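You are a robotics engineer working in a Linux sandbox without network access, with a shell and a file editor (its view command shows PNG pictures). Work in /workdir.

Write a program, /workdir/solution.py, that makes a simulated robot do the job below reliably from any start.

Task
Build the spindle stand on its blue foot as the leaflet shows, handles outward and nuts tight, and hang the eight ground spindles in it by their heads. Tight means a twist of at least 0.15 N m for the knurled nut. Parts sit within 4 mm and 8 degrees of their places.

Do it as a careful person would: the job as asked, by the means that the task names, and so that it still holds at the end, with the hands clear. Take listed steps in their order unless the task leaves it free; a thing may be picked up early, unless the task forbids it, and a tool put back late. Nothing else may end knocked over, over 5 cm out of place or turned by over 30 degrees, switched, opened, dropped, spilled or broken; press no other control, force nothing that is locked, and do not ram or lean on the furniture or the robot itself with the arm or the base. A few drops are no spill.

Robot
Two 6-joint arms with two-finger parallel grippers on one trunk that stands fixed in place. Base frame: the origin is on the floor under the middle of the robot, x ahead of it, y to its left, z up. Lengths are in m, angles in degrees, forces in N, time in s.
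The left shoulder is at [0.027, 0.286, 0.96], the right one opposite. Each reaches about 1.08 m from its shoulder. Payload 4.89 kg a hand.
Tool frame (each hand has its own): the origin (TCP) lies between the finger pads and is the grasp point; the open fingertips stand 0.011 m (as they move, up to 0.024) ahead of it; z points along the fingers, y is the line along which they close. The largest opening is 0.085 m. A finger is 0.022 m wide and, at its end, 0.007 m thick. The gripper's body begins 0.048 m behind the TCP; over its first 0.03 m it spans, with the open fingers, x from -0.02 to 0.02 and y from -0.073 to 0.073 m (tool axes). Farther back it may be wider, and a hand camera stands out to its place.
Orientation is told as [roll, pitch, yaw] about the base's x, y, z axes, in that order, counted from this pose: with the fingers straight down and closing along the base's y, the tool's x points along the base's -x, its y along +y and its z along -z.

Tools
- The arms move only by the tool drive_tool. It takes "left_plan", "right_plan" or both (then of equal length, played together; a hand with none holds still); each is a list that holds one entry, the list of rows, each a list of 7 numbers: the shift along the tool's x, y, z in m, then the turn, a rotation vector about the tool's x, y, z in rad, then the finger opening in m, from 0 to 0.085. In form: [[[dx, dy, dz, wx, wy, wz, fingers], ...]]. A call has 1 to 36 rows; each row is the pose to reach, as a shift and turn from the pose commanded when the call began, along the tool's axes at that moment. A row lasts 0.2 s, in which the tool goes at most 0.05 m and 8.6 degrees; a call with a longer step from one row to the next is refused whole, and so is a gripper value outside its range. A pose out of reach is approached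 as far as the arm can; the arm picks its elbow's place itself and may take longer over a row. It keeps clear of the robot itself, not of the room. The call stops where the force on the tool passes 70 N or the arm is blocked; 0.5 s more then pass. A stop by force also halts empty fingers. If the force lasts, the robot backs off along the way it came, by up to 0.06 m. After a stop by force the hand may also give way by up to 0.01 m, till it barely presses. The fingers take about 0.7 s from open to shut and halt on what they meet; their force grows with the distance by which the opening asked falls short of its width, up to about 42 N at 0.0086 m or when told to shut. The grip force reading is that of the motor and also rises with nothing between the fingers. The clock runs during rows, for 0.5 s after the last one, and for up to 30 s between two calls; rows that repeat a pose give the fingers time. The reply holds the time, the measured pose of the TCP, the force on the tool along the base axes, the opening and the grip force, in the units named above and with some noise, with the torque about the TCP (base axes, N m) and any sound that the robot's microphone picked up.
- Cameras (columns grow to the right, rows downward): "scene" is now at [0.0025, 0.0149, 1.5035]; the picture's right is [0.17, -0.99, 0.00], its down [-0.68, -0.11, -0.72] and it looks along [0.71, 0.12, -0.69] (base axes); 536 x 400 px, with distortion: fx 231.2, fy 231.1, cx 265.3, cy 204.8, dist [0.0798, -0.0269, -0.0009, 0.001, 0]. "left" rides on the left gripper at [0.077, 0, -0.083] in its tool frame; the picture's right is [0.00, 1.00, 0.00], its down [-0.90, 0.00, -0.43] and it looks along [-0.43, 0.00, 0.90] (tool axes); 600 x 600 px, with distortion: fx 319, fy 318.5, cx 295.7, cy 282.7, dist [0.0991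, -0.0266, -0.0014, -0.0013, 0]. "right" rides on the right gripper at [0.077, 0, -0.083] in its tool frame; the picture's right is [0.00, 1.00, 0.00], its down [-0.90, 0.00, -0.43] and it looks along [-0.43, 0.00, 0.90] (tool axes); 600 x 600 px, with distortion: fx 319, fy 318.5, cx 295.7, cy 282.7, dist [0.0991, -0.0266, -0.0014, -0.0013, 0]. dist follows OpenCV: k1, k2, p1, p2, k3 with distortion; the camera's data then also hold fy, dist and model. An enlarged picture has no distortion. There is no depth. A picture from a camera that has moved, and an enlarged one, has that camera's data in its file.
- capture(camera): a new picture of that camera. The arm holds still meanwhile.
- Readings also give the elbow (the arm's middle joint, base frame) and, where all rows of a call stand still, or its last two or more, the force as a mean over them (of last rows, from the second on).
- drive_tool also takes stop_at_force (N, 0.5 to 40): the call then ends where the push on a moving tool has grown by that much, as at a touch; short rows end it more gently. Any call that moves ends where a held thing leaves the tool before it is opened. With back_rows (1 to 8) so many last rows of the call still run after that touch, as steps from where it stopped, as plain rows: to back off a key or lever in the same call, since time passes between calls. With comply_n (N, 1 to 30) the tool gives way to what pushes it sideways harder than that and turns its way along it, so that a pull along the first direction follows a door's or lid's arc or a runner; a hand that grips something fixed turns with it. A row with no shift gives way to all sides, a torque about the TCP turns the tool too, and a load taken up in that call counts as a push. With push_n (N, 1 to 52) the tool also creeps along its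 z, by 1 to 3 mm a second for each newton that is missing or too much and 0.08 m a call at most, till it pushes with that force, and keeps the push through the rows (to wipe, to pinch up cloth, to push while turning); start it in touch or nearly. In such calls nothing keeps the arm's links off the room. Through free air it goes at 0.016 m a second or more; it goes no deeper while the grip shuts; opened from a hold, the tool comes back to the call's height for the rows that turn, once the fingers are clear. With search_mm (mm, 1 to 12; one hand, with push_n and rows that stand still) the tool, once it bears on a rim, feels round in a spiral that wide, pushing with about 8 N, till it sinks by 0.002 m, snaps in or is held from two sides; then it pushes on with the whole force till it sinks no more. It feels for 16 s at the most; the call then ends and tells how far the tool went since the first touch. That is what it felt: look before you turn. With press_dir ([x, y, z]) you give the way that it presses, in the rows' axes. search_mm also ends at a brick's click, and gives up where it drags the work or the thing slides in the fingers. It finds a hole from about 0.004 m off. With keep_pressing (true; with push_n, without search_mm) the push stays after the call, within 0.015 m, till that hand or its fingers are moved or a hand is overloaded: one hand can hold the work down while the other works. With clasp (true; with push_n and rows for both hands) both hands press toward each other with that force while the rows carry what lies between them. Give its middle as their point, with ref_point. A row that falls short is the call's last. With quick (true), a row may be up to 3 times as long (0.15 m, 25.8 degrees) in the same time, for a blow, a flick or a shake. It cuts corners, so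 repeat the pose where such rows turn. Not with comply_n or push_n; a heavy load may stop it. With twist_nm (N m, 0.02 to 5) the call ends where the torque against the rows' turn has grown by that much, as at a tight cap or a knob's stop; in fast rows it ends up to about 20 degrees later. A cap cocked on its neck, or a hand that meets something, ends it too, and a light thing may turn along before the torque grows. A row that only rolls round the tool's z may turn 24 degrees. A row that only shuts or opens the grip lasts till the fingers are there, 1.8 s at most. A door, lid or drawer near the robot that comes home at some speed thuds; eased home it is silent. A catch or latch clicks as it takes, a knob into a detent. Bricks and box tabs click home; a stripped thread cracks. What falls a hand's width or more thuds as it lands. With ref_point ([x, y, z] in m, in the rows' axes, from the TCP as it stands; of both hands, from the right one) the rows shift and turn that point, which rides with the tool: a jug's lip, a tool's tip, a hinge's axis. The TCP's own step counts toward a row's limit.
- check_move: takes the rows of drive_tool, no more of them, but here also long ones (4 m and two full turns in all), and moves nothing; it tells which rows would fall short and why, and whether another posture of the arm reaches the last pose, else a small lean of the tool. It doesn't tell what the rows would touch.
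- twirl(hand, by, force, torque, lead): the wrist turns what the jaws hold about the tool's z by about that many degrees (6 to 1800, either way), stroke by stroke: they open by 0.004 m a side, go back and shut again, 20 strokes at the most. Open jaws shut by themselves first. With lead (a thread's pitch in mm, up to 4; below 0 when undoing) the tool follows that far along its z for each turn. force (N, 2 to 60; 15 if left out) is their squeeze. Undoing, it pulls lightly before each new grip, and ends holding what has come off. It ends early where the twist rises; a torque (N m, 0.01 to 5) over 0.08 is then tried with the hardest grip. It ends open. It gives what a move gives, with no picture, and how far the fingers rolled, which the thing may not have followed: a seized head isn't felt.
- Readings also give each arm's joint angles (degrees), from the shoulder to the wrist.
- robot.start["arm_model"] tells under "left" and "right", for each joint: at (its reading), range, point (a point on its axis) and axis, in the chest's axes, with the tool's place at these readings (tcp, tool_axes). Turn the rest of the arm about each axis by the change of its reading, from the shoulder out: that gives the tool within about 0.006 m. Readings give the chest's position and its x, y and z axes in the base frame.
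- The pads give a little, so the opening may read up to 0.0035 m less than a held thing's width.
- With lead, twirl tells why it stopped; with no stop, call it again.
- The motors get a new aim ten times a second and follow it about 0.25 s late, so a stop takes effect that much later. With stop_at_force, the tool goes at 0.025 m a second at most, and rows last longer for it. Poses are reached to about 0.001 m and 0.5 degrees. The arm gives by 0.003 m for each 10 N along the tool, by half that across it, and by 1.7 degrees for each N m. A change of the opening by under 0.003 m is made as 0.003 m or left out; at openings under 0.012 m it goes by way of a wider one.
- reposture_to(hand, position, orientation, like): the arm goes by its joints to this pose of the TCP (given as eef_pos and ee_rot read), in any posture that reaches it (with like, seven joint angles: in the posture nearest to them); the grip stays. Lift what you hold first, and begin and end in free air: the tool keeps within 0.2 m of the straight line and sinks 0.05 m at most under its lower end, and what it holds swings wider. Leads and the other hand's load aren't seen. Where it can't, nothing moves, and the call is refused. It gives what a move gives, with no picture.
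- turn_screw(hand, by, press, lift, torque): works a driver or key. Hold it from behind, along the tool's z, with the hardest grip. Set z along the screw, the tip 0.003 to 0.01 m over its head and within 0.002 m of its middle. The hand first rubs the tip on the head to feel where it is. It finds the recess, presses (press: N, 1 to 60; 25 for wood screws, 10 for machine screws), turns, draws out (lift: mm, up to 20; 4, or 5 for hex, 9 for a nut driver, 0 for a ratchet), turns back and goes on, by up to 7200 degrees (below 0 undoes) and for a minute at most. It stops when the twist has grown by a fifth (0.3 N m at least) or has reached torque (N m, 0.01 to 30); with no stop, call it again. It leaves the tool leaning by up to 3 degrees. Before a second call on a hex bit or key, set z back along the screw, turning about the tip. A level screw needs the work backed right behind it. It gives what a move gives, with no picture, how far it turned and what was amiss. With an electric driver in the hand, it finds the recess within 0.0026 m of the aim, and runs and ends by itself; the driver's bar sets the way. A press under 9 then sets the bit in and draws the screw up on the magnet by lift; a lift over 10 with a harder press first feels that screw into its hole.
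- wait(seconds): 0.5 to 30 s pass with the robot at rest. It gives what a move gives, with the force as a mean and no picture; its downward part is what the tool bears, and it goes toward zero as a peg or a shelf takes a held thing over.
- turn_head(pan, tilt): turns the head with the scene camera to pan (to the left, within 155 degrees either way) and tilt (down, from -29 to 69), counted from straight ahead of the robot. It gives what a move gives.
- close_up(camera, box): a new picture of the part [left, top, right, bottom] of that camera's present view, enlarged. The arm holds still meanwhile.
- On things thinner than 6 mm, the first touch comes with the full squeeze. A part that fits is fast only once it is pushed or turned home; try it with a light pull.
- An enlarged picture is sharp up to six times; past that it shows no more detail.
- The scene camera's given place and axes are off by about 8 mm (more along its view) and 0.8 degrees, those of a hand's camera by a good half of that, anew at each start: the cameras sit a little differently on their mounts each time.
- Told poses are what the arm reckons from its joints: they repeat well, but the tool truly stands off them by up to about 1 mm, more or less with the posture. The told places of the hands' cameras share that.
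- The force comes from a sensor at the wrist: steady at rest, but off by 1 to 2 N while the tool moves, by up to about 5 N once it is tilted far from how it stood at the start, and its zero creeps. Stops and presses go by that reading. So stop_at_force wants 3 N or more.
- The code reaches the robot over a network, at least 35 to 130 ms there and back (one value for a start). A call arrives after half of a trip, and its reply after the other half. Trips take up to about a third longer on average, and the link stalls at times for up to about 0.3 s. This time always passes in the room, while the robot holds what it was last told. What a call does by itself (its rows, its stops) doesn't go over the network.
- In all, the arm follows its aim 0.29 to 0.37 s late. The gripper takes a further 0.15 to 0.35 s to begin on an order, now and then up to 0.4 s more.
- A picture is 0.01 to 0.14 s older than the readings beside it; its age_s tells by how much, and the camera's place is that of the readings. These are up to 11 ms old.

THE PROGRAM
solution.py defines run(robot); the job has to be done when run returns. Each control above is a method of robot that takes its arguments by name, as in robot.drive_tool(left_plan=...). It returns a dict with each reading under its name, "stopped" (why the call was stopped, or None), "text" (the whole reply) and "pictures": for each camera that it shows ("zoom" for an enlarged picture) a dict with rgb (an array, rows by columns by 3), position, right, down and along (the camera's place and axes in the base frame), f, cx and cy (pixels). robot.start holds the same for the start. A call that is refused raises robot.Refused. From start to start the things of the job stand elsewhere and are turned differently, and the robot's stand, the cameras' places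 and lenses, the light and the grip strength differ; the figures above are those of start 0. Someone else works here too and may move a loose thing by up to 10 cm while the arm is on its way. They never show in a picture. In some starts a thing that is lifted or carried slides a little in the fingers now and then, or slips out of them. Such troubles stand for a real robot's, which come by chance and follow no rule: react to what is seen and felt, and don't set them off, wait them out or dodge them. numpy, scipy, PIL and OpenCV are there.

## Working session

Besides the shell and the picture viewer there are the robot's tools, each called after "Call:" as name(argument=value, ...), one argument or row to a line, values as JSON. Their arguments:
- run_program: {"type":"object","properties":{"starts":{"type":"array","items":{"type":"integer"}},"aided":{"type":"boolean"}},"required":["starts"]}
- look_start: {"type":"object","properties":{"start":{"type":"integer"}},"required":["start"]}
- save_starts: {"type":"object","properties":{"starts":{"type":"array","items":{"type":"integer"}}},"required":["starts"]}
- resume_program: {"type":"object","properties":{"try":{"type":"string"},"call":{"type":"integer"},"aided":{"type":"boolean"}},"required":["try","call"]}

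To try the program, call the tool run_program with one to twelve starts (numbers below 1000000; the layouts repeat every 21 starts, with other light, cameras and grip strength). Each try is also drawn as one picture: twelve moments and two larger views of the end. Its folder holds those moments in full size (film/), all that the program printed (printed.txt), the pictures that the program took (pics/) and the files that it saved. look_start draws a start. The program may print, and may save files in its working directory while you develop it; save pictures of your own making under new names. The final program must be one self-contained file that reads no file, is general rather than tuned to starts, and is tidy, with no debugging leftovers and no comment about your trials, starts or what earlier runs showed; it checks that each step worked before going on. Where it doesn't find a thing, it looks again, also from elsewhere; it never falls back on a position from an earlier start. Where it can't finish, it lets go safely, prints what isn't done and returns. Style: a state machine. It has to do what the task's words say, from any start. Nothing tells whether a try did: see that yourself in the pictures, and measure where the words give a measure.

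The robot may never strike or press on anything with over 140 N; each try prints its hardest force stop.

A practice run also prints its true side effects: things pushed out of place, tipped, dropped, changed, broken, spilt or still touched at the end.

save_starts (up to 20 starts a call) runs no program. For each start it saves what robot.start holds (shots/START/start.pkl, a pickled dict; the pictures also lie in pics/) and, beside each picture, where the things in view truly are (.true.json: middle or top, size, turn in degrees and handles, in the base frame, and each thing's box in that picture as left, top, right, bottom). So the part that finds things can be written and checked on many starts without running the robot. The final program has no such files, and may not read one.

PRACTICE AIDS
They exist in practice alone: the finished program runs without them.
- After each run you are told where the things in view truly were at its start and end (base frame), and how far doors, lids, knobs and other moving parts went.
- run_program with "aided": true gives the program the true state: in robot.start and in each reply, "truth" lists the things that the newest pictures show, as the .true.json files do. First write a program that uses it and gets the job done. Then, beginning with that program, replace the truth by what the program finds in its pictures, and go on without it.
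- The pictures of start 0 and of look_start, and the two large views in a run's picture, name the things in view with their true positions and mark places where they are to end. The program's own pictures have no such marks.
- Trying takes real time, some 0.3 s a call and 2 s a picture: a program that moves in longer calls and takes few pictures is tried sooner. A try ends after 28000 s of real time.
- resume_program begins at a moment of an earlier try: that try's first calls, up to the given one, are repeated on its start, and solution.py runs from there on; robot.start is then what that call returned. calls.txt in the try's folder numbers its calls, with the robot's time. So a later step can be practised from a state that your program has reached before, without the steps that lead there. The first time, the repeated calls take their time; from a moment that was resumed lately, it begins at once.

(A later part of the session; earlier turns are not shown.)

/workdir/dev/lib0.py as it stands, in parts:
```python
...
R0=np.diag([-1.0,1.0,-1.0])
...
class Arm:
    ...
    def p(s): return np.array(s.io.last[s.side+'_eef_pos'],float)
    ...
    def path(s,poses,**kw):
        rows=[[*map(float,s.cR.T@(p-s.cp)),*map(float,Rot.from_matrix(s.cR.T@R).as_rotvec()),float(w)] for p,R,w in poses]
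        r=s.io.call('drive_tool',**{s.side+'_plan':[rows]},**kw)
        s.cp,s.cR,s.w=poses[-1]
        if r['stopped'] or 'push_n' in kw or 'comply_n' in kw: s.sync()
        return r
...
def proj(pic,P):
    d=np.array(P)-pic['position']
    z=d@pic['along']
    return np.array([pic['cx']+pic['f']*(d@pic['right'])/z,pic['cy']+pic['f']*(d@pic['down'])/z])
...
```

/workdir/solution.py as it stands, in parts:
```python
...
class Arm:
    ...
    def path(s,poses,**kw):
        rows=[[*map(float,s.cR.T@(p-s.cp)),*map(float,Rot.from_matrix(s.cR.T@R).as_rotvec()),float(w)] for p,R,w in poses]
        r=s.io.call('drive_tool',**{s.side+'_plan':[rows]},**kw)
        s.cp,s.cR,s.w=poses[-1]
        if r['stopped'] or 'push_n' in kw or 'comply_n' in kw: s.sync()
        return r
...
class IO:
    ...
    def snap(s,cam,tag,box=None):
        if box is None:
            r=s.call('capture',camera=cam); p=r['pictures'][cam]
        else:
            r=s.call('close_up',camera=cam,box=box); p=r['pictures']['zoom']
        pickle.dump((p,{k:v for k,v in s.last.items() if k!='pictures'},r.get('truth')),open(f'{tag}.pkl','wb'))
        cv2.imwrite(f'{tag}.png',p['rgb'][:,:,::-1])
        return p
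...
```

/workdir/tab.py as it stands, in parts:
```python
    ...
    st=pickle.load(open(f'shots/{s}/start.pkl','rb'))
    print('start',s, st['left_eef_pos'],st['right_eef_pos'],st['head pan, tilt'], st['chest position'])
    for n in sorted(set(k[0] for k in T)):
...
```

View /workdir/pics/m.png

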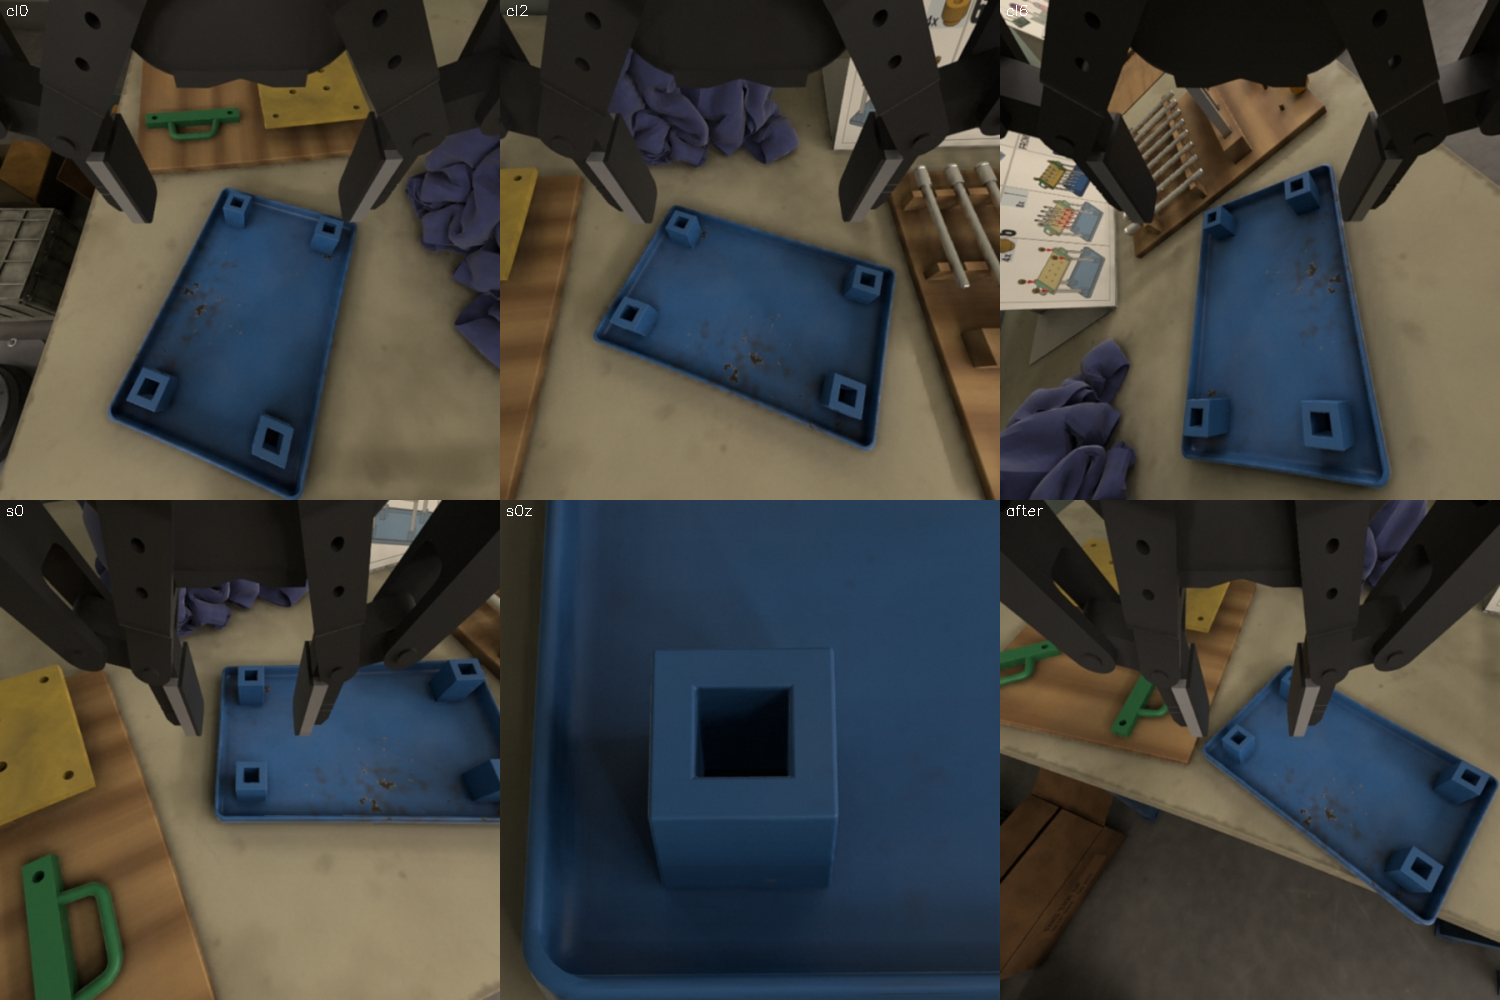

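```bash
cd /workdir; cat > dev/vis0.py <<'E'
import numpy as np, cv2, pickle
from scipy.spatial.transform import Rotation as Rot
from scipy.ndimage import map_coordinates, gaussian_filter1d
np.set_printoptions(precision=4,suppress=True,linewidth=200)
def rz(a): return Rot.from_euler('z',a,degrees=True).as_matrix()
def rv(v): return cv2.Rodrigues(np.asarray(v,float))[0]
class View:
    def __init__(s,pic,cal=np.zeros(6)):
        s.rgb=pic['rgb']; s.img=np.sqrt(s.rgb.astype(np.float32)/255)*0+s.rgb.astype(np.float32)
        A=np.column_stack([pic['right'],pic['down'],pic['along']]); u,_,v=np.linalg.svd(A); s.R0=u@v
        s.p0=np.array(pic['position'],float); s.f=pic['f']; s.fy=pic.get('fy',s.f); s.cx=pic['cx']; s.cy=pic['cy']
        s.dist=np.array(pic.get('dist',[0]*5),float); s.set(cal)
    def set(s,cal,shift=0):
        s.R=s.R0@rv(cal[3:]); s.p=s.p0+s.R0@cal[:3]+shift
    def project(s,P):
        d=(np.asarray(P)-s.p)@s.R; z=np.maximum(d[...,2],1e-3); x=d[...,0]/z; y=d[...,1]/z
        k1,k2,p1,p2,k3=s.dist; r=np.minimum(x*x+y*y,2.0); g=1+r*(k1+r*(k2+r*k3))
        return np.stack([s.cx+s.f*(x*g+2*p1*x*y+p2*(r+2*x*x)),s.cy+s.fy*(y*g+p1*(r+2*y*y)+2*p2*x*y)],-1)
    def ray(s,u):
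        K=np.array([[s.f,0,s.cx],[0,s.fy,s.cy],[0,0,1]])
        q=cv2.undistortPointsIter(np.asarray(u,float).reshape(-1,1,2),K,s.dist,None,None,(3,30,1e-9)).reshape(-1,2)
        return (np.c_[q,np.ones(len(q))]@s.R.T).reshape(np.shape(u)[:-1]+(3,))
    def onz(s,u,z):
        r=s.ray(u); return s.p+r*((z-s.p[2])/r[...,2:])
    def edges(s,P,N,pol,rad):
        """P points, N 3D in-surface normal; pol +1: brighter towards N"""
        u=s.project(P); T=np.cross(N,[0,0,1.]) if N.ndim==2 and not hasattr(s,'_T') else s._T
        t=s.project(P+T*1e-4)-u; t/=np.linalg.norm(t,axis=1,keepdims=True)+1e-12
        n=np.c_[-t[:,1],t[:,0]]; n*=np.sign(((s.project(P+N*1e-4)-u)*n).sum(1))[:,None]
        o=np.arange(-rad-2,rad+2.01,0.5)
        q=u[:,None]+n[:,None]*o[None,:,None]
        prof=0
        for k in (-1,0,1):
            qq=(q+k*t[:,None]).astype(np.float32)
            prof=prof+cv2.remap(s.img,qq[...,0],qq[...,1],cv2.INTER_CUBIC,borderMode=cv2.BORDER_REPLICATE)/3
        g=gaussian_filter1d(prof,1.6,axis=1,order=1)*2
        lum=g.mean(2); mag=np.linalg.norm(g,axis=2)/1.732
        sc=np.where(pol[:,None]==0,mag,lum*pol[:,None])[:,4:-4]; o=o[4:-4]
        i=np.clip(sc.argmax(1),1,len(o)-2); r=np.arange(len(u))
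        a,b,c=sc[r,i-1],sc[r,i],sc[r,i+1]
        off=o[i]+0.5*np.clip(0.5*(a-c)/np.minimum(a-2*b+c,-1e-6),-1,1)
        h,w=s.img.shape[:2]
        ok=(b>1.0)&(b>=a)&(b>=c)&(u[:,0]>3)&(u[:,0]<w-4)&(u[:,1]>3)&(u[:,1]<h-4)
        return u+n*off[:,None],n,ok
def circle(c,r,n=24):
    a=np.arange(n)*2*np.pi/n; N=np.c_[np.cos(a),np.sin(a),0*a]; return np.asarray(c)+r*N,N
def rect(c,a,b,n=6,m=0.8):
    t=np.linspace(-m,m,n); o=np.ones(n)
    P=np.vstack([np.c_[a*o,b*t],np.c_[-a*o,b*t],np.c_[a*t,b*o],np.c_[a*t,-b*o]])
    N=np.repeat([[1,0,0],[-1,0,0],[0,1,0],[0,-1,0]],n,0).astype(float)
    return np.asarray(c)+np.c_[P,np.zeros(len(P))],N
def fit(views,model,x,rads,steps,prior=None,verbose=True):
    """model(x,i) sets view i and returns P,N,pol"""
    x=np.array(x,float); x0=x.copy(); steps=np.array(steps,float); free=np.nonzero(steps)[0]
    for rad in rads:
        obs=[]
        for i,v in enumerate(views):
            P,N,pol=model(x,i); obs.append(v.edges(P,N,pol,rad*(v.f/320)**0.7))
        def res(x):
            return np.concatenate([((v.project(model(x,i)[0])-obs[i][0])*obs[i][1]).sum(1)[obs[i][2]]/(v.f/320)**0.5 for i,v in enumerate(views)])
        for it in range(4):
            r=res(x); sg=max(1.48*np.median(abs(r)),0.15); w=1/(1+(r/(2*sg))**2)
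            J=np.column_stack([(res(x+np.eye(len(x))[k]*steps[k]*1e-3)-r)/1e-3 for k in free])
            H=J.T@(J*w[:,None])/sg**2/4+np.eye(len(free)); g=J.T@(w*r)/sg**2/4+(x-x0)[free]/steps[free]
            x[free]-=np.linalg.solve(H,g)*steps[free]
        if verbose: print(rad,'n',len(r),'sig',round(sg,3))
    for i in range(len(views)): model(x,i)
    sd=np.zeros(len(x)); sd[free]=np.sqrt(np.diag(np.linalg.inv(H)))*steps[free]
    return x,sd
def draw(v,P,k=2):
    im=cv2.resize(v.rgb,None,fx=k,fy=k,interpolation=cv2.INTER_CUBIC)
    for u in v.project(P): cv2.circle(im,(int(round(((u[0]+.5)*k-.5)*16)),int(round(((u[1]+.5)*k-.5)*16))),12,(255,0,0),-1,cv2.LINE_AA,4)
    return im[:,:,::-1]
def load(f): return pickle.load(open(f,'rb'))
E
cat > dev/m1.py <<'E'
import sys; sys.path.insert(0,'dev')
from vis0 import *
d='runs/005_start0/'
V=[View(load(d+f'cl{k}.pkl')[0]) for k in range(9)]
# x: cal6, cx,cy,cz,yaw, a,b,inner,outer, + per-posture shift
grp=[0,0,0,0,0,1,1,2,3]
def model(x,i):
    V[i].set(x[:6],x[14+3*grp[i]:17+3*grp[i]])
    Ps=[];Ns=[];pol=[]
    for sx in(-1,1):
        for sy in(-1,1):
            P,N=rect([sx*x[10],sy*x[11],0],x[12],x[12]); Ps.append(P);Ns.append(N);pol+=[1]*len(P)
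            if outer: P,N=rect([sx*x[10],sy*x[11],0],x[13],x[13]); Ps.append(P);Ns.append(N);pol+=[0]*len(P)
    R=rz(x[9]); return np.vstack(Ps)@R.T+x[6:9],np.vstack(Ns)@R.T,np.array(pol)
x=np.r_[np.zeros(6),0.812,0.118,0.774,-110,0.095,0.052,0.0065,0.012,np.zeros(12)]
x[1]=0.003
outer=False
x,sd=fit(V,model,x,[14,10,6,4],[.005]*3+[.01]*3+[.002]*3+[1]+[.003]*2+[0,0]+[0]*12)
print(x[:14])
outer=True
x,sd=fit(V,model,x,[3,2,2],[.005]*3+[.01]*3+[.002]*3+[1]+[.003]*4+[0.0004]*12)
print(x[:3]*1000,np.degrees(x[3:6]),x[6:10],x[10:14]*1000,x[14:]*1000); print(sd*1000)
np.save('dev/cal0L.npy',x[:6])
cv2.imwrite('pics/m.png',np.hstack([draw(V[i],model(x,i)[0])[300:1200,200:1200] for i in (2,6)]))
E
python3 dev/m1.py
```

```text
14 n 759 sig 2.447
10 n 852 sig 0.353
6 n 863 sig 0.309
4 n 862 sig 0.305
[  -0.0035    0.0052   -0.0217    0.0068    0.0048    0.0072    0.8132    0.1153    0.7733 -109.964     0.1009    0.0531    0.0065    0.012 ]
3 n 1594 sig 0.248
2 n 1644 sig 0.257
2 n 1643 sig 0.257
[ -2.9271   4.8669 -19.7332] [0.3904 0.1659 0.4478] [   0.8132    0.1154    0.7731 -110.0317] [100.237   52.775    6.4146  12.6996] [ 0.003   0.1495  0.4925  0.0924 -0.1468 -0.1699 -0.2531  0.067  -0.4741  0.1584 -0.0742  0.1589]
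[ 0.1925  0.4873  3.69    0.3656  0.79    0.8826  0.2356  0.2084  0.5516 63.8173  1.4981  0.7889  0.0968  0.1906  0.2362  0.2081  0.2435  0.2492  0.2067  0.2116  0.2171  0.3017  0.2181  0.2153
  0.2899  0.2179]
```

```bash
cd /workdir; sed -i 's/0.095,0.052,0.0065/0.095,0.05,0.0065/; s/\[.003\]\*2+\[0,0\]/[0,0,0,0]/; s/\[.003\]\*4+/[0,.003,.003,.003]+/' dev/m1.py; python3 dev/m1.py
cat > dev/m2.py <<'E'
import sys; sys.path.insert(0,'dev')
from vis0 import *
d='runs/005_start0/'; cal=np.load('dev/cal0L.npy')
for pre in ['pl','plz']:
  V=[View(load(d+f'{pre}{k}.pkl')[0],cal) for k in range(4)]
  def model(x,i):
    Ps=[];Ns=[];pol=[]
    def add(PN,p): Ps.append(PN[0]);Ns.append(PN[1]);pol.extend([p]*len(PN[0]))
    for sx in(-1,1):
        for sy in(-1,1):
            add(circle([sx*x[4],sy*x[5],0],x[6]),1)
            add(circle([sx*x[7],sy*x[9],0],x[10]),1)
            add(circle([sx*x[8],sy*x[9],0],x[10]),1)
    add(rect([0,0,0],x[11],x[12],20,0.9),0)
    R=rz(x[3]); return np.vstack(Ps)@R.T+x[:3],np.vstack(Ns)@R.T,np.array(pol)
  x=np.r_[0.883,0.45,0.778,-84,0.095,0.05,0.0035,0.018,0.054,0.024,0.0045,0.108,0.064]
  x,sd=fit(V,model,x,[8,5,3,2],[.002]*3+[1]+[.003]*9)
  print(x[:4],x[4:]*1000)
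im=draw(V[1],model(x,1)[0])
V=[View(load(d+f'hz{k}.pkl')[0],cal) for k in range(2)]
def model(x,i):
    Ps=[];Ns=[];pol=[]
    def add(PN,p): Ps.append(PN[0]);Ns.append(PN[1]);pol.extend([p]*len(PN[0]))
    for sy in(-1,1): add(circle([0,sy*x[4],0],x[5]),1)
    add(rect([0,0,0],x[6],x[7],12,0.9),0)
    R=rz(x[3]); return np.vstack(Ps)@R.T+x[:3],np.vstack(Ns)@R.T,np.array(pol)
c=np.array([0.737,0.363,0.76])+rz(-84)@[-0.016,0,0]
x,sd=fit(V,model,np.r_[c,-84,0.05,0.0035,0.009,0.062],[8,5,3,2],[.002]*3+[1]+[.003]*4)
print(x[:4],x[4:]*1000, rz(84)@(x[:3]-[0.737,0.363,0.76]))
cv2.imwrite('pics/m.png',np.hstack([im[200:1000],draw(V[1],model(x,1)[0])[200:1000]]))
E
python3 dev/m2.py
```

```text
14 n 774 sig 1.42
10 n 862 sig 0.885
6 n 863 sig 0.869
4 n 862 sig 0.863
[  -0.0035    0.0036   -0.007     0.0074    0.0059    0.0053    0.8132    0.1153    0.7732 -109.8338    0.095     0.05      0.0065    0.012 ]
3 n 1662 sig 0.271
2 n 1646 sig 0.257
2 n 1646 sig 0.257
[-2.8112  3.3612 -6.7835] [0.3903 0.1759 0.4389] [   0.8132    0.1154    0.7731 -110.0191] [95.     50.0183  6.0797 12.0383] [ 0.0501  0.1549  0.1049  0.0555 -0.1245 -0.0329 -0.2607  0.1037 -0.338   0.1545 -0.1386  0.2706]
[ 0.1791  0.2682  0.5132  0.3663  0.7913  0.8835  0.2355  0.2074  0.5489 63.8792  0.      0.0178  0.0132  0.0155  0.236   0.2078  0.2128  0.2487  0.2064  0.2069  0.2164  0.3013  0.2128  0.2145
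  0.2897  0.214 ]
8 n 1469 sig 0.52
5 n 1453 sig 0.217
3 n 1444 sig 0.203
2 n 1456 sig 0.202
[  0.8848   0.4482   0.7771 -83.9816] [ 95.0736  50.0169   3.4869  18.0392  54.0949  22.0208   4.1558 108.1798  64.1888]
8 n 1394 sig 0.838
5 n 1425 sig 0.369
3 n 1412 sig 0.371
2 n 1406 sig 0.367
[  0.8848   0.4483   0.7774 -83.9778] [ 94.9535  49.9893   3.6251  17.9884  54.0067  22.0197   4.3689 108.0781  64.1176]
8 n 191 sig 0.648
5 n 192 sig 0.634
3 n 192 sig 0.566
2 n 189 sig 0.541
[  0.7364   0.3772   0.7585 -83.9866] [49.8831  3.7797  8.8736 61.862 ] [-0.0142  0.0008 -0.0015]
```

View /workdir/pics/m.png

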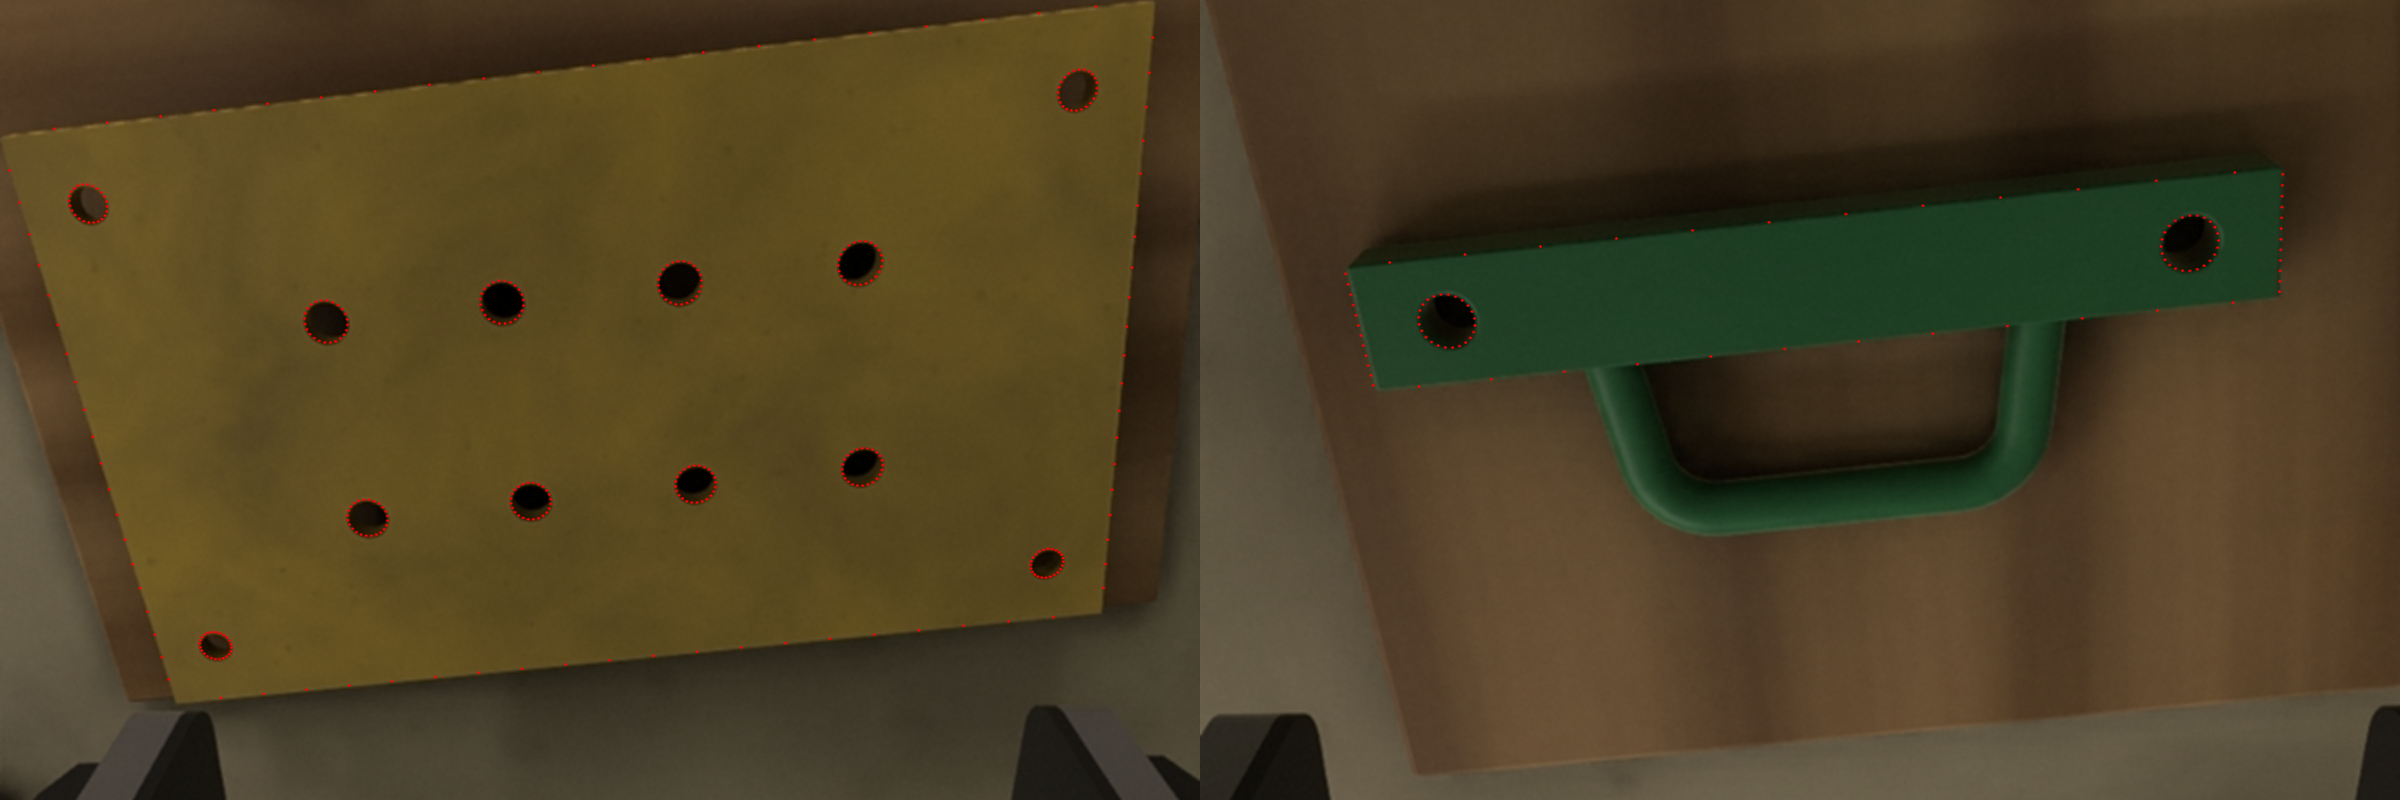

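```bash
cd /workdir; df -h . | tail -1; cat > dev/col.py <<'E'
import sys; sys.path.insert(0,'dev')
from vis0 import *
import json,collections
D=collections.defaultdict(list); ims=[]
for s in range(20):
    st=load(f'shots/{s}/start.pkl')
    for c in ['left','right','scene']:
        v=View(st['pictures'][c]); T=json.load(open(f'shots/{s}/pics/000_{c}.true.json'))['things']
        g=lambda n:[t for t in T if t['name']==n]
        pts={}
        if g('stand foot'): f=np.array(g('stand foot')[0]['centre']); pts['foot']=f
        if g('hole plate'): p=np.array(g('hole plate')[0]['centre']); pts['plate']=p+[-0.045,0,0]
        if g('stand leg'):
            l=np.mean([t['centre'] for t in g('stand leg')],0); pts['wood']=np.r_[l[0]-0.04,l[1],0.75]; pts['table']=np.r_[l[0]-0.1,l[1]+0.2,0.74]
            pts['leg']=np.array(g('stand leg')[1]['centre'])
        for k,P in pts.items():
            u=v.project(P).round().astype(int)
            if 5<u[0]<v.rgb.shape[1]-5 and 5<u[1]<(480 if c!='scene' else 395):
                q=np.median(v.rgb[u[1]-2:u[1]+3,u[0]-2:u[0]+3].reshape(-1,3),0)+1
                D[k].append([np.log(q[0]/q[1]),np.log(q[2]/q[1]),q[1]])
        if c!='scene' and s<12: ims.append(cv2.resize(v.rgb[200:600][::-1,::-1],None,fx=.55,fy=.55,interpolation=cv2.INTER_AREA))
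for k,v in D.items(): print(k,len(v),'\n',np.percentile(v,[10,25,50,75,90],axis=0).T.round(2))
cv2.imwrite('pics/m.png',np.vstack([np.hstack(ims[i*6:i*6+6]) for i in range(4)])[:,:,::-1])
for s in range(20):
    st=load(f'shots/{s}/start.pkl'); p=st['pictures']; print(s,p['left']['f'],p['left']['cx'],p['left']['cy'],p['right']['f'],p['scene']['f'],p['left']['rgb'].shape,p['left']['dist'][:2])
E
python3 dev/col.py
```

```text
/dev/vda        252G  1.6G   80G   2% /
foot 48 
 [[-0.63 -0.61 -0.55 -0.5  -0.44]
 [ 0.33  0.36  0.39  0.42  0.44]
 [57.7  63.   66.   73.5  82.3 ]]
plate 40 
 [[-0.02  0.    0.12  0.17  0.21]
 [-0.81 -0.78 -0.7  -0.07 -0.03]
 [37.8  46.75 82.5  88.25 96.1 ]]
wood 46 
 [[  0.17   0.19   0.22   0.26   0.29]
 [ -0.49  -0.46  -0.42  -0.39  -0.36]
 [ 64.    72.25  81.    87.75 100.5 ]]
table 54 
 [[ -0.03  -0.01   0.02   0.06   0.08]
 [ -0.26  -0.24  -0.21  -0.18  -0.15]
 [ 96.   105.25 112.5  123.   133.  ]]
leg 45 
 [[ -0.01   0.02   0.04   0.1    0.18]
 [ -0.35  -0.15  -0.12  -0.08  -0.05]
 [ 52.2   67.    85.    95.   106.2 ]]
0 319.0 295.7 282.7 319.0 231.2 (600, 600, 3) [ 0.0991 -0.0266]
1 319.0 295.7 282.7 319.0 213.4 (600, 600, 3) [ 0.0991 -0.0266]
2 319.0 295.7 282.7 319.0 215.4 (600, 600, 3) [ 0.0991 -0.0266]
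3 319.0 295.7 282.7 319.0 259.8 (600, 600, 3) [ 0.0991 -0.0266]
4 319.0 295.7 282.7 319.0 267.0 (600, 600, 3) [ 0.0991 -0.0266]
5 319.0 295.7 282.7 319.0 247.6 (600, 600, 3) [ 0.0991 -0.0266]
6 319.0 295.7 282.7 319.0 241.6 (600, 600, 3) [ 0.0991 -0.0266]
7 319.0 295.7 282.7 319.0 278.4 (600, 600, 3) [ 0.0991 -0.0266]
8 319.0 295.7 282.7 319.0 220.6 (600, 600, 3) [ 0.0991 -0.0266]
9 319.0 295.7 282.7 319.0 231.1 (600, 600, 3) [ 0.0991 -0.0266]
10 319.0 295.7 282.7 319.0 212.5 (600, 600, 3) [ 0.0991 -0.0266]
11 319.0 295.7 282.7 319.0 202.8 (600, 600, 3) [ 0.0991 -0.0266]
12 319.0 295.7 282.7 319.0 254.8 (600, 600, 3) [ 0.0991 -0.0266]
13 319.0 295.7 282.7 319.0 249.4 (600, 600, 3) [ 0.0991 -0.0266]
14 319.0 295.7 282.7 319.0 265.1 (600, 600, 3) [ 0.0991 -0.0266]
15 319.0 295.7 282.7 319.0 231.2 (600, 600, 3) [ 0.0991 -0.0266]
16 319.0 295.7 282.7 319.0 237.2 (600, 600, 3) [ 0.0991 -0.0266]
17 319.0 295.7 282.7 319.0 210.3 (600, 600, 3) [ 0.0991 -0.0266]
18 319.0 295.7 282.7 319.0 239.8 (600, 600, 3) [ 0.0991 -0.0266]
19 319.0 295.7 282.7 319.0 277.0 (600, 600, 3) [ 0.0991 -0.0266]
```

View /workdir/pics/m.png

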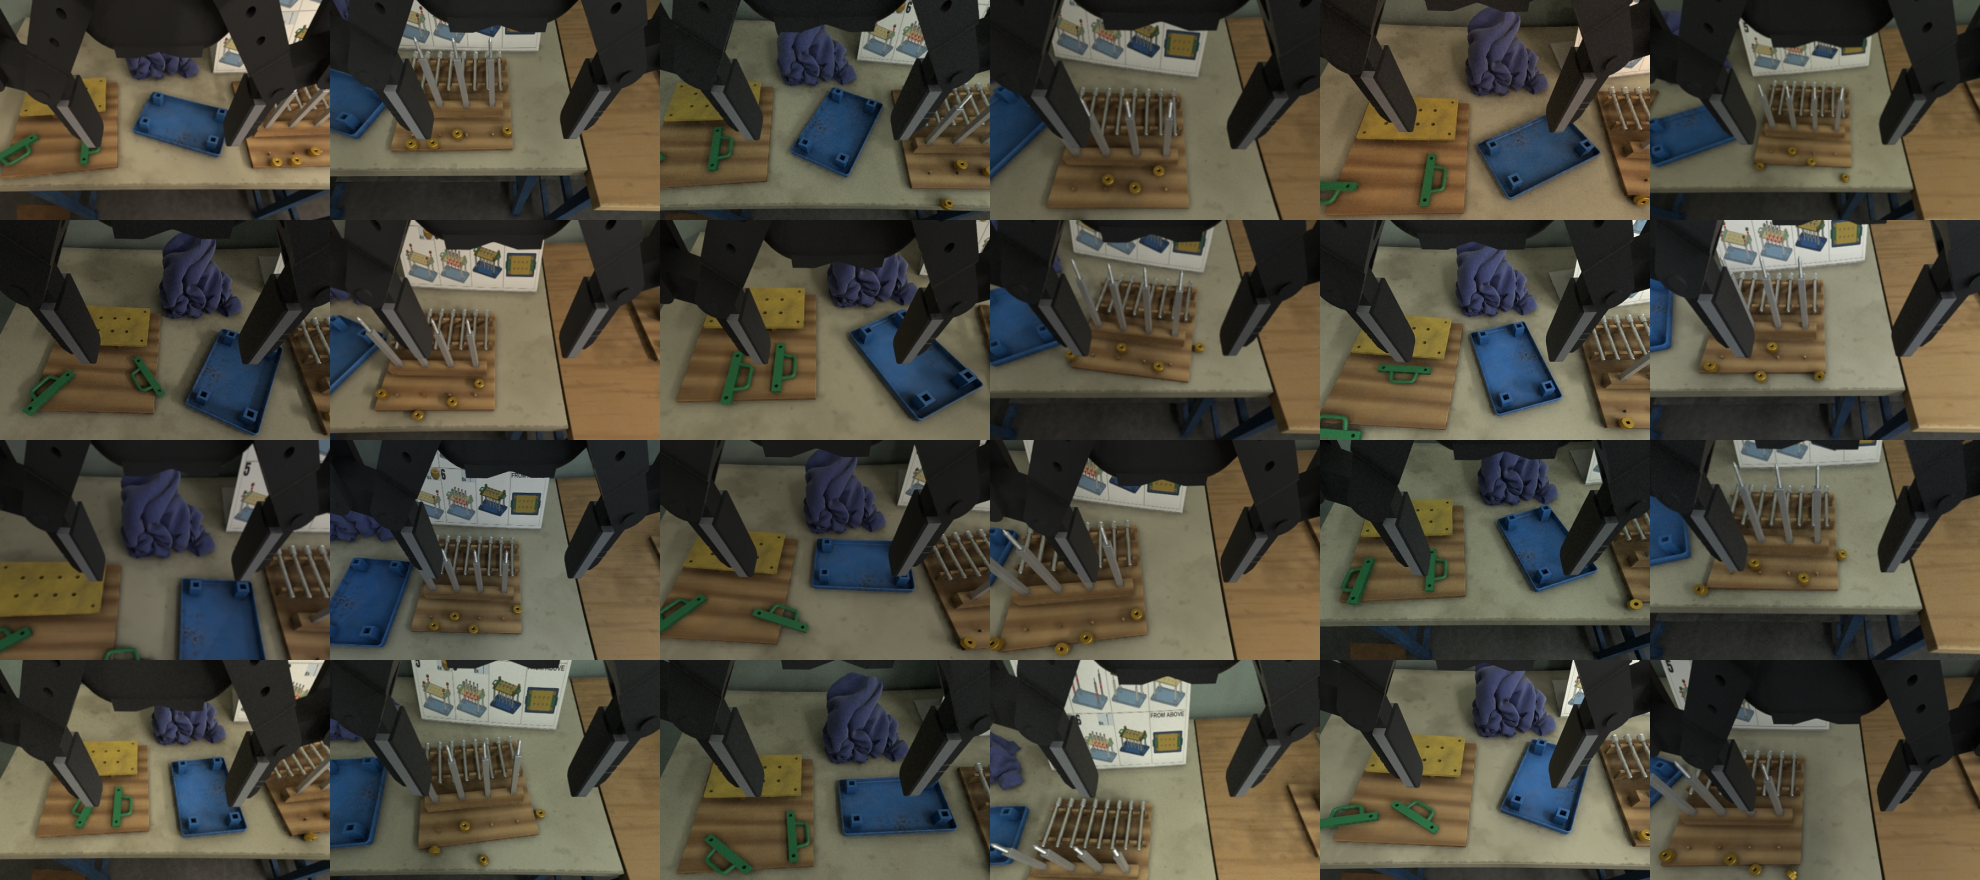

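```bash
cd /workdir; mkdir -p src; cat > src/10_base.py <<'E'
"""Builds the spindle stand on its blue foot and hangs the eight spindles in it.

A state machine (class Job) takes the leaflet's steps in order: foot, legs, plate,
handles, nuts, spindles.  Parts are found by colour and shape, and then measured by
fitting their edges in the pictures of the hand cameras, which calibrate themselves
on the foot first.  Lengths are in m, angles in degrees, unless said otherwise.
"""
import cv2
import numpy as np
from scipy.ndimage import gaussian_filter1d
from scipy.spatial.transform import Rotation

# ---------------------------------------------------------------- geometry

X, Y, Z = np.eye(3)
FINGERS_DOWN = np.diag([-1.0, 1.0, -1.0])


def unit(v):
    v = np.asarray(v, float)
    return v / (np.linalg.norm(v, axis=-1, keepdims=True) + 1e-12)


def norm(v):
    return float(np.linalg.norm(v))


def rotation(vector):
    """The matrix of a rotation vector (rad)."""
    return cv2.Rodrigues(np.asarray(vector, float))[0]


def rotation_vector(matrix):
    return Rotation.from_matrix(matrix).as_rotvec()


def about(axis, angle):
    return rotation(unit(axis) * np.radians(angle))


def swing(a, b):
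    """The rotation vector that takes direction a to direction b by the shortest way."""
    cross = np.cross(unit(a), unit(b))
    return unit(cross) * np.arctan2(norm(cross), unit(a) @ unit(b))


def angle_between(a, b):
    return np.degrees(norm(swing(a, b)))


def heading(v):
    return np.degrees(np.arctan2(v[1], v[0]))


def wrap(angle, period=360.0):
    return (angle + period / 2) % period - period / 2


def level(v):
    return np.array([v[0], v[1], 0.0])


def at_height(p, z):
    return np.array([p[0], p[1], z])


def tool_axes(head=0.0, lean=0.0, roll=0.0):
    """Fingers down, leant forward by `lean`, turned to `head`, rolled about themselves."""
    return about(Z, head) @ about(Y, -lean) @ FINGERS_DOWN @ about(Z, roll)


class Pose:
    """A place and axes."""

    def __init__(self, p, R=None):
        self.p = np.array(p, float)
        self.R = np.eye(3) if R is None else np.array(R, float)

    def __call__(self, points):
        return np.asarray(points, float) @ self.R.T + self.p

    def __matmul__(self, other):
        return Pose(self(other.p), self.R @ other.R)

    def inverse(self):
        return Pose(-self.R.T @ self.p, self.R.T)

    def shifted(self, shift):
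        return Pose(self.p + shift, self.R)

    def turned(self, vector, centre=None):
        centre = self.p if centre is None else centre
        turn = rotation(vector)
        return Pose(centre + turn @ (self.p - centre), turn @ self.R)

    @property
    def yaw(self):
        return heading(self.R[:, 0])

    @property
    def tilt(self):
        return angle_between(self.R[:, 2], Z)


class Setback(Exception):
    """A step did not work; the state machine looks again and retries."""

E
cat > src/30_arm.py <<'E'

# ---------------------------------------------------------------- arms

ROW_SHIFT, ROW_TURN, ROW_ROLL, MOST_ROWS = 0.045, 8.0, 20.0, 36
FULL_OPEN = 0.085
MOVING_JOINTS = [0, 1, 3, 4, 5, 6]


def fingertip_lead(width):
    """How far the fingertips stand ahead of the TCP at this opening."""
    return float(np.interp(width, [0, 0.02, 0.04, 0.06, 0.085], [0.024, 0.0237, 0.0218, 0.0182, 0.011]))


class Link:
    """The calls to the robot; keeps the newest of every reading."""

    def __init__(self, robot):
        self.robot = robot
        self.readings = dict(robot.start)

    def call(self, name, **arguments):
        try:
            reply = getattr(self.robot, name)(**arguments)
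        except self.robot.Refused as refusal:
            raise Setback(f"{name} was refused: {refusal}")
        self.readings.update(reply)
        return reply


class Arm:
    """One arm: its kinematics, its moves and its camera."""

    def __init__(self, link, side):
        self.link, self.side = link, side
        model = link.robot.start["arm_model"][side]
        chest = np.array(link.robot.start["chest position"])
        self.q0 = np.radians(model["at"])[MOVING_JOINTS]
        self.limits = np.radians(model["range"])[MOVING_JOINTS]
        self.points = np.array(model["point"])[MOVING_JOINTS] + chest
        self.axes = unit(np.array(model["axis"])[MOVING_JOINTS])
        self.tool0 = Pose(np.array(model["tcp"]) + chest,
                          Rotation.from_matrix(np.array(model["tool_axes"]).T).as_matrix())
        self.base = level(self.points[0])
        self.opening = FULL_OPEN
        self.mount = np.zeros(6)

    def reading(self, name):
        return np.array(self.link.readings[f"{self.side}_{name}"], float)

    @property
    def pose(self):
        turn = Rotation.from_euler("xyz", self.reading("ee_rot"), degrees=True).as_matrix()
        return Pose(self.reading("eef_pos"), turn @ FINGERS_DOWN)

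    @property
    def joints(self):
        return np.radians(self.reading("joint angles"))[MOVING_JOINTS]

    @property
    def width(self):
        return float(self.reading("width"))

    @property
    def force(self):
        return self.reading("force")

    def forward(self, q):
        """The tool's pose, and a point and the axis of each joint, at joint angles q."""
        frame, points, axes = Pose(np.zeros(3)), [], []
        for point, axis, change in zip(self.points, self.axes, q - self.q0):
            points.append(frame(point))
            axes.append(frame.R @ axis)
            turn = rotation(axis * change)
            frame = frame @ Pose(point - turn @ point, turn)
        return frame @ self.tool0, np.array(points), np.array(axes)

    def solve(self, goal, q):
        """Joint angles for a pose, followed on from q; None if it is out of reach."""
        q = q.copy()
        for _ in range(60):
            tool, points, axes = self.forward(q)
            error = np.r_[goal.p - tool.p, 0.3 * cv2.Rodrigues(goal.R @ tool.R.T)[0].ravel()]
            if norm(error) < 2e-4:
                return q
            J = np.vstack([np.cross(axes, tool.p - points).T, 0.3 * axes.T])
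            step = np.linalg.solve(J.T @ J + 1e-5 * np.eye(6), J.T @ error)
            q += step * min(1.0, 0.35 / np.abs(step).max())
            q[2] = max(q[2], self.limits[2, 0])
        return None

    def posture(self, goal):
        """Joint angles that reach a pose with some room to every limit, or None."""
        start = self.tool0.turned(swing(self.tool0.R[:, 2], goal.R[:, 2]))
        q = self.solve(Pose(goal.p, start.R), self.q0)
        q = None if q is None else self.solve(goal, q)
        if q is None:
            return None
        q[5] = wrap(q[5], 2 * np.pi)
        room = np.radians([5, 5, 14, 5, 5, 6])
        inside = (q > self.limits[:, 0] + room) & (q < self.limits[:, 1] - room)
        return q if inside.all() and abs(np.sin(q[4])) > 0.25 else None

    def reaches(self, *goals):
        return all(self.posture(goal) is not None for goal in goals)

    def drive(self, poses, origin=None, openings=None, **options):
        """Play poses as rows, counted from `origin` (by default from where the tool is)."""
        origin = origin or self.pose
        openings = openings or [self.opening] * len(poses)
        back = origin.inverse()
        rows = [[float(v) for v in (*back(pose.p), *rotation_vector(back.R @ pose.R), opening)]
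                for pose, opening in zip(poses, openings)]
        self.opening = openings[-1]
        return self.link.call("drive_tool", **{f"{self.side}_plan": [rows]}, **options)

    def line(self, start, goal, step=ROW_SHIFT):
        """Poses along a straight way; the hand rolls the way round that its last joint allows."""
        lean = swing(start.R[:, 2], goal.R[:, 2])
        rest = (rotation(lean) @ start.R).T @ goal.R
        roll = heading(rest[:, 0])
        if abs(roll) > 1 or norm(goal.p - start.p) > 0.1:
            q = self.solve(start, self.joints)
            q = None if q is None else self.solve(Pose(goal.p, rotation(lean) @ start.R), q)
            if q is not None:
                sense = np.sign(self.axes[5] @ self.tool0.R[:, 2])
                last = np.degrees(q[5])
                roll = sense * (wrap(last + sense * roll) - last)
        distance, leaning = norm(goal.p - start.p), np.degrees(norm(lean))
        only_rolls = distance < 1e-6 and leaning < 1e-4
        turns = np.hypot(leaning, roll) / (ROW_ROLL if only_rolls else ROW_TURN)
        count = int(max(1, np.ceil(distance / step), np.ceil(turns)))
        return [Pose(start.p + (goal.p - start.p) * t, rotation(lean * t) @ start.R @ about(Z, roll * t))
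                for t in np.arange(1, count + 1) / count]

    def move(self, *goals, opening=None, step=ROW_SHIFT, rest=0):
        """Go through free air by way of the goals; a stop is a setback."""
        if opening is not None:
            self.opening = opening
        origin, poses = self.pose, []
        for goal in goals:
            poses += self.line(poses[-1] if poses else origin, goal, step)
        poses += poses[-1:] * rest
        while poses:
            turned = [norm(rotation_vector(origin.R.T @ pose.R)) > 2.9 for pose in poses[:MOST_ROWS]]
            count = turned.index(True) if any(turned) else len(turned)
            reply = self.drive(poses[:count], origin)
            if reply["stopped"]:
                raise Setback(f"the {self.side} arm was stopped: {reply['stopped']}")
            origin, poses = poses[count - 1], poses[count:]
        if norm(self.pose.p - goals[-1].p) > 0.012:
            raise Setback(f"the {self.side} arm fell short of its goal")

    def shift(self, shift, step=0.02, **options):
        """Shift the commanded pose; returns whether the call was stopped."""
        origin = self.pose
        count = int(np.clip(np.ceil(norm(shift) / step), 1, MOST_ROWS))
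        poses = [origin.shifted(np.asarray(shift) * k / count) for k in range(1, count + 1)]
        return bool(self.drive(poses, origin, **options)["stopped"])

    def settle(self, goal, point=(0, 0, 0), within=0.0004, tries=4):
        """Bring a point that rides with the tool closely to where the goal pose puts it."""
        for _ in range(tries):
            pose = self.pose
            error = goal(point) - pose(point)
            askew = np.degrees(norm(rotation_vector(goal.R @ pose.R.T)))
            if askew > 0.6 or norm(error) > 0.004:
                self.move(goal, step=0.02)
            elif norm(error) > within:
                self.shift(error)
            else:
                break

    def grip(self, opening):
        """Open or shut the fingers in place; returns the width that they come to."""
        pose = self.pose
        self.drive([pose], pose, [opening])
        return self.width

    def look(self):
        picture = self.link.call("capture", camera=self.side)["pictures"][self.side]
        return View(picture, self.mount, self.pose, self.width)

    def camera(self):
        """The geometry of the camera's present view, without taking a picture."""
        first = self.link.robot.start
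        turn = Rotation.from_euler("xyz", first[f"{self.side}_ee_rot"], degrees=True).as_matrix()
        moved = self.pose @ Pose(first[f"{self.side}_eef_pos"], turn @ FINGERS_DOWN).inverse()
        picture = dict(first["pictures"][self.side])
        picture.update({name: moved.R @ picture[name] for name in ("right", "down", "along")},
                       position=moved(picture["position"]))
        return View(picture, self.mount, self.pose, self.width)

    def look_at(self, points, margin=12):
        """An enlarged picture that shows these points."""
        camera = self.camera()
        pixels = camera.project(np.reshape(points, (-1, 3)))
        low, high = pixels.min(0) - margin, pixels.max(0) + margin
        size = np.array(camera.rgb.shape[1::-1])
        side = float(np.clip((high - low).max(), 100, size.min()))
        corner = np.clip((low + high - side) / 2, 0, size - side)
        box = [int(v) for v in (*corner, *(corner + side))]
        picture = self.link.call("close_up", camera=self.side, box=box)["pictures"]["zoom"]
        return View(picture, self.mount, self.pose, self.width)
E
cat > src/20_view.py <<'E'

# ---------------------------------------------------------------- pictures


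class View:
    """A picture with its camera's geometry; `mount` corrects the camera's told pose."""

    def __init__(self, picture, mount=np.zeros(6), tool=None, width=None):
        self.rgb = picture["rgb"]
        self.image = self.rgb.astype(np.float32)
        axes = np.column_stack([picture[name] for name in ("right", "down", "along")])
        self.told = Pose(picture["position"], Rotation.from_matrix(axes).as_matrix())
        self.f, self.fy = picture["f"], picture.get("fy", picture["f"])
        self.cx, self.cy = picture["cx"], picture["cy"]
        self.dist = np.array(picture.get("dist", np.zeros(5)), float)
        self.tool, self.width = tool, width
        self.correct(mount)

    def correct(self, mount, shift=0.0):
        self.pose = (self.told @ Pose(mount[:3], rotation(mount[3:]))).shifted(shift)

    def project(self, points):
        d = (np.asarray(points) - self.pose.p) @ self.pose.R
        depth = np.maximum(d[..., 2], 1e-3)
        x, y = d[..., 0] / depth, d[..., 1] / depth
        k1, k2, p1, p2, k3 = self.dist
        r = np.minimum(x * x + y * y, 2.0)
        gain = 1 + r * (k1 + r * (k2 + r * k3))
        return np.stack([self.cx + self.f * (x * gain + 2 * p1 * x * y + p2 * (r + 2 * x * x)),
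                         self.cy + self.fy * (y * gain + p1 * (r + 2 * y * y) + 2 * p2 * x * y)], -1)

    def ray(self, pixel):
        matrix = np.array([[self.f, 0, self.cx], [0, self.fy, self.cy], [0, 0, 1]])
        flat = cv2.undistortPointsIter(np.array(pixel, float).reshape(-1, 1, 2), matrix, self.dist,
                                       None, None, (3, 30, 1e-9)).reshape(-1, 2)
        return (np.c_[flat, np.ones(len(flat))] @ self.pose.R.T).reshape(np.shape(pixel)[:-1] + (3,))

    def at_height(self, pixel, z):
        ray = self.ray(pixel)
        return self.pose.p + ray * (z - self.pose.p[2]) / ray[..., 2:]
E
cat > dev/tail.py <<'E'

# ======== development only
import pickle, os, time as _time
np.set_printoptions(precision=4, suppress=True, linewidth=200)
class Recorder:
    def __init__(s, robot):
        s._r = robot; s.start = robot.start; s.Refused = robot.Refused; s.n = 0; s.log = []
        s._save('start', {}, robot.start)
    def _save(s, name, kw, r):
        r = dict(r); pics = {}
        for k, p in r.get('pictures', {}).items():
            p = dict(p); f = f'i{s.n:04d}_{k}.png'; cv2.imwrite(f, p['rgb'][:, :, ::-1]); p['rgb'] = f; pics[k] = p
        r['pictures'] = pics
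        with open('rec.pkl', 'ab') as f: pickle.dump((s.n, name, kw, r), f)
    def __getattr__(s, name):
        def f(**kw):
            try: r = getattr(s._r, name)(**kw)
            except s.Refused as e:
                with open('rec.pkl', 'ab') as g: pickle.dump((s.n, 'refused', kw, {'text': str(e)}), g)
                raise
            s.n += 1; s._save(name, kw, r)
            x = extra(r)
            if x and (not x.startswith('stopped in row') or '|' in x): print(f'   [{s.n} {name}]', x[:400])
            return r
        return f
def extra(r):
    skip = ('left_', 'right_', 'clock', 'chest', 'head', 'left joints', 'right joints', 'pictures', 'truth')
    return ' | '.join(l for l in r['text'].split('\n') if l and not l.startswith(skip))
def info(a, tag=''):
    l = a.link.readings; d = a.side
    print(f"{tag:12s}#{a.link.robot.n} t={l['clock']} p={l[d+'_eef_pos']} r={l[d+'_ee_rot']} F={l[d+'_force']} T={l[d+'_wrist_torque']} w={l[d+'_width']} g={l[d+'_gripper_force']}", 'STOP' if l['stopped'] else '')
def truth(link, name):
    return [(t['centre'], t['yaw'], t['tilt']) for t in link.readings.get('truth') or [] if name in t['name']]
E
cat > dev/build.sh <<'E'
#!/bin/bash
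cd /workdir; cat src/*.py dev/tail.py "$@" > solution.py; python3 -m py_compile solution.py
E
chmod +x dev/build.sh
cat > dev/e1.py <<'E'
def run(robot):
    robot=Recorder(robot); link=Link(robot); L=Arm(link,'left'); R=Arm(link,'right')
    L.mount=np.r_[np.array([-2.8112,3.3612,-6.7835])/1000,np.radians([0.3903,0.1759,0.4389])]
    off=np.array([0.0012,-0.0026,-0.0008])
    R.move(Pose([0.45,-0.4,1.05],tool_axes()))
    def foot():
        L.look(); c,y,_=truth(link,'foot')[0]; print('foot',c,y)
        return Pose(at_height(c,0.774)+off,about(Z,y))
    F=Pose([0.812,0.118,0.774]+off,about(Z,-110))
    for k in range(3):
        s=F([-0.095,-0.05,0])
        L.move(Pose(s+[0,0,0.12],tool_axes(F.yaw+90)),opening=0.045); F=foot()
        s=F([-0.095,-0.05,0])
        for h in (0.09,0.06,0.035):
            L.move(Pose(s+[0,0,h],tool_axes(F.yaw+90))); G=foot()
            if norm(G.p-F.p)>0.003: F=G; break
        else: break
    L.shift([0,0,-0.03],stop_at_force=8); info(L,'down')
    L.grip(0); info(L,'grip')
    held=F.inverse()@L.pose
    for T in [Pose([0.77,0.15,F.p[2]],about(Z,-55)),Pose([0.75,0.15,F.p[2]],about(Z,-90))]:
        ps=[Pose(F.p+(T.p-F.p)*t,about(Z,F.yaw+(T.yaw-F.yaw)*t))@held for t in np.arange(1,17)/16]
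        L.drive(ps[:8]); info(L,'slide'); L.drive(ps[8:],ps[7]); info(L,'slide'); F=T
    L.shift([0,0,0.004]); link.call('wait',seconds=1); info(L,'lift'); L.shift([0,0,-0.004])
    L.grip(0.045); L.shift([0,0,0.12]); L.move(Pose([0.75,0.15,0.93],tool_axes()),opening=0.085); F=foot()
    # legs
    leg=np.array([0.770,-0.094,0.88])+off
    T=tool_axes(1,40)
    L.move(Pose([0.70,0.1,0.98],T),Pose(leg+[-0.09,-0.06,0.07],T),opening=0.085); L.look()
    g=leg-[0,0,0.015]-T[:,2]*0.008
    L.move(Pose(g-T[:,2]*0.06,T),opening=0.035); L.look(); L.look_at([leg+[0,0,0.03],leg-[0,0,0.11]])
    L.settle(Pose(g-T[:,2]*0.04,T)); L.shift(T[:,2]*0.04,stop_at_force=6); info(L,'at leg')
    L.grip(0); info(L,'grip'); L.look()
    tip=L.pose.inverse()(leg-[0,0,0.13]); up=L.pose.R.T@Z
    L.shift([0,0,0.04],step=0.01); info(L,'lifted'); link.call('wait',seconds=1); info(L,'w'); L.look()
    s=F([0.095,0.05,0]); print(s)
    T=tool_axes(F.yaw+90,40)
    L.move(Pose(s+[0,0,0.03]-T@tip,T)); L.settle(Pose(s+[0,0,0.003]-T@tip,T),tip); info(L,'above'); L.look(); L.look_at([s],30)
    L.shift([0,0,-0.012],stop_at_force=4); info(L,'touch'); L.look_at([s],30)
    r=L.drive([L.pose]*2,push_n=10,search_mm=4,press_dir=[float(v) for v in L.pose.R.T@-Z]); info(L,'search'); L.look_at([s],30)
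    L.shift([0,0,-0.035],stop_at_force=10); info(L,'home'); L.look_at([s],30)
    L.grip(0.035); L.shift(-T[:,2]*0.06); L.look(); print(truth(link,'leg'),truth(link,'foot'))
E
dev/build.sh dev/e1.py
```

```text
(no output)
```

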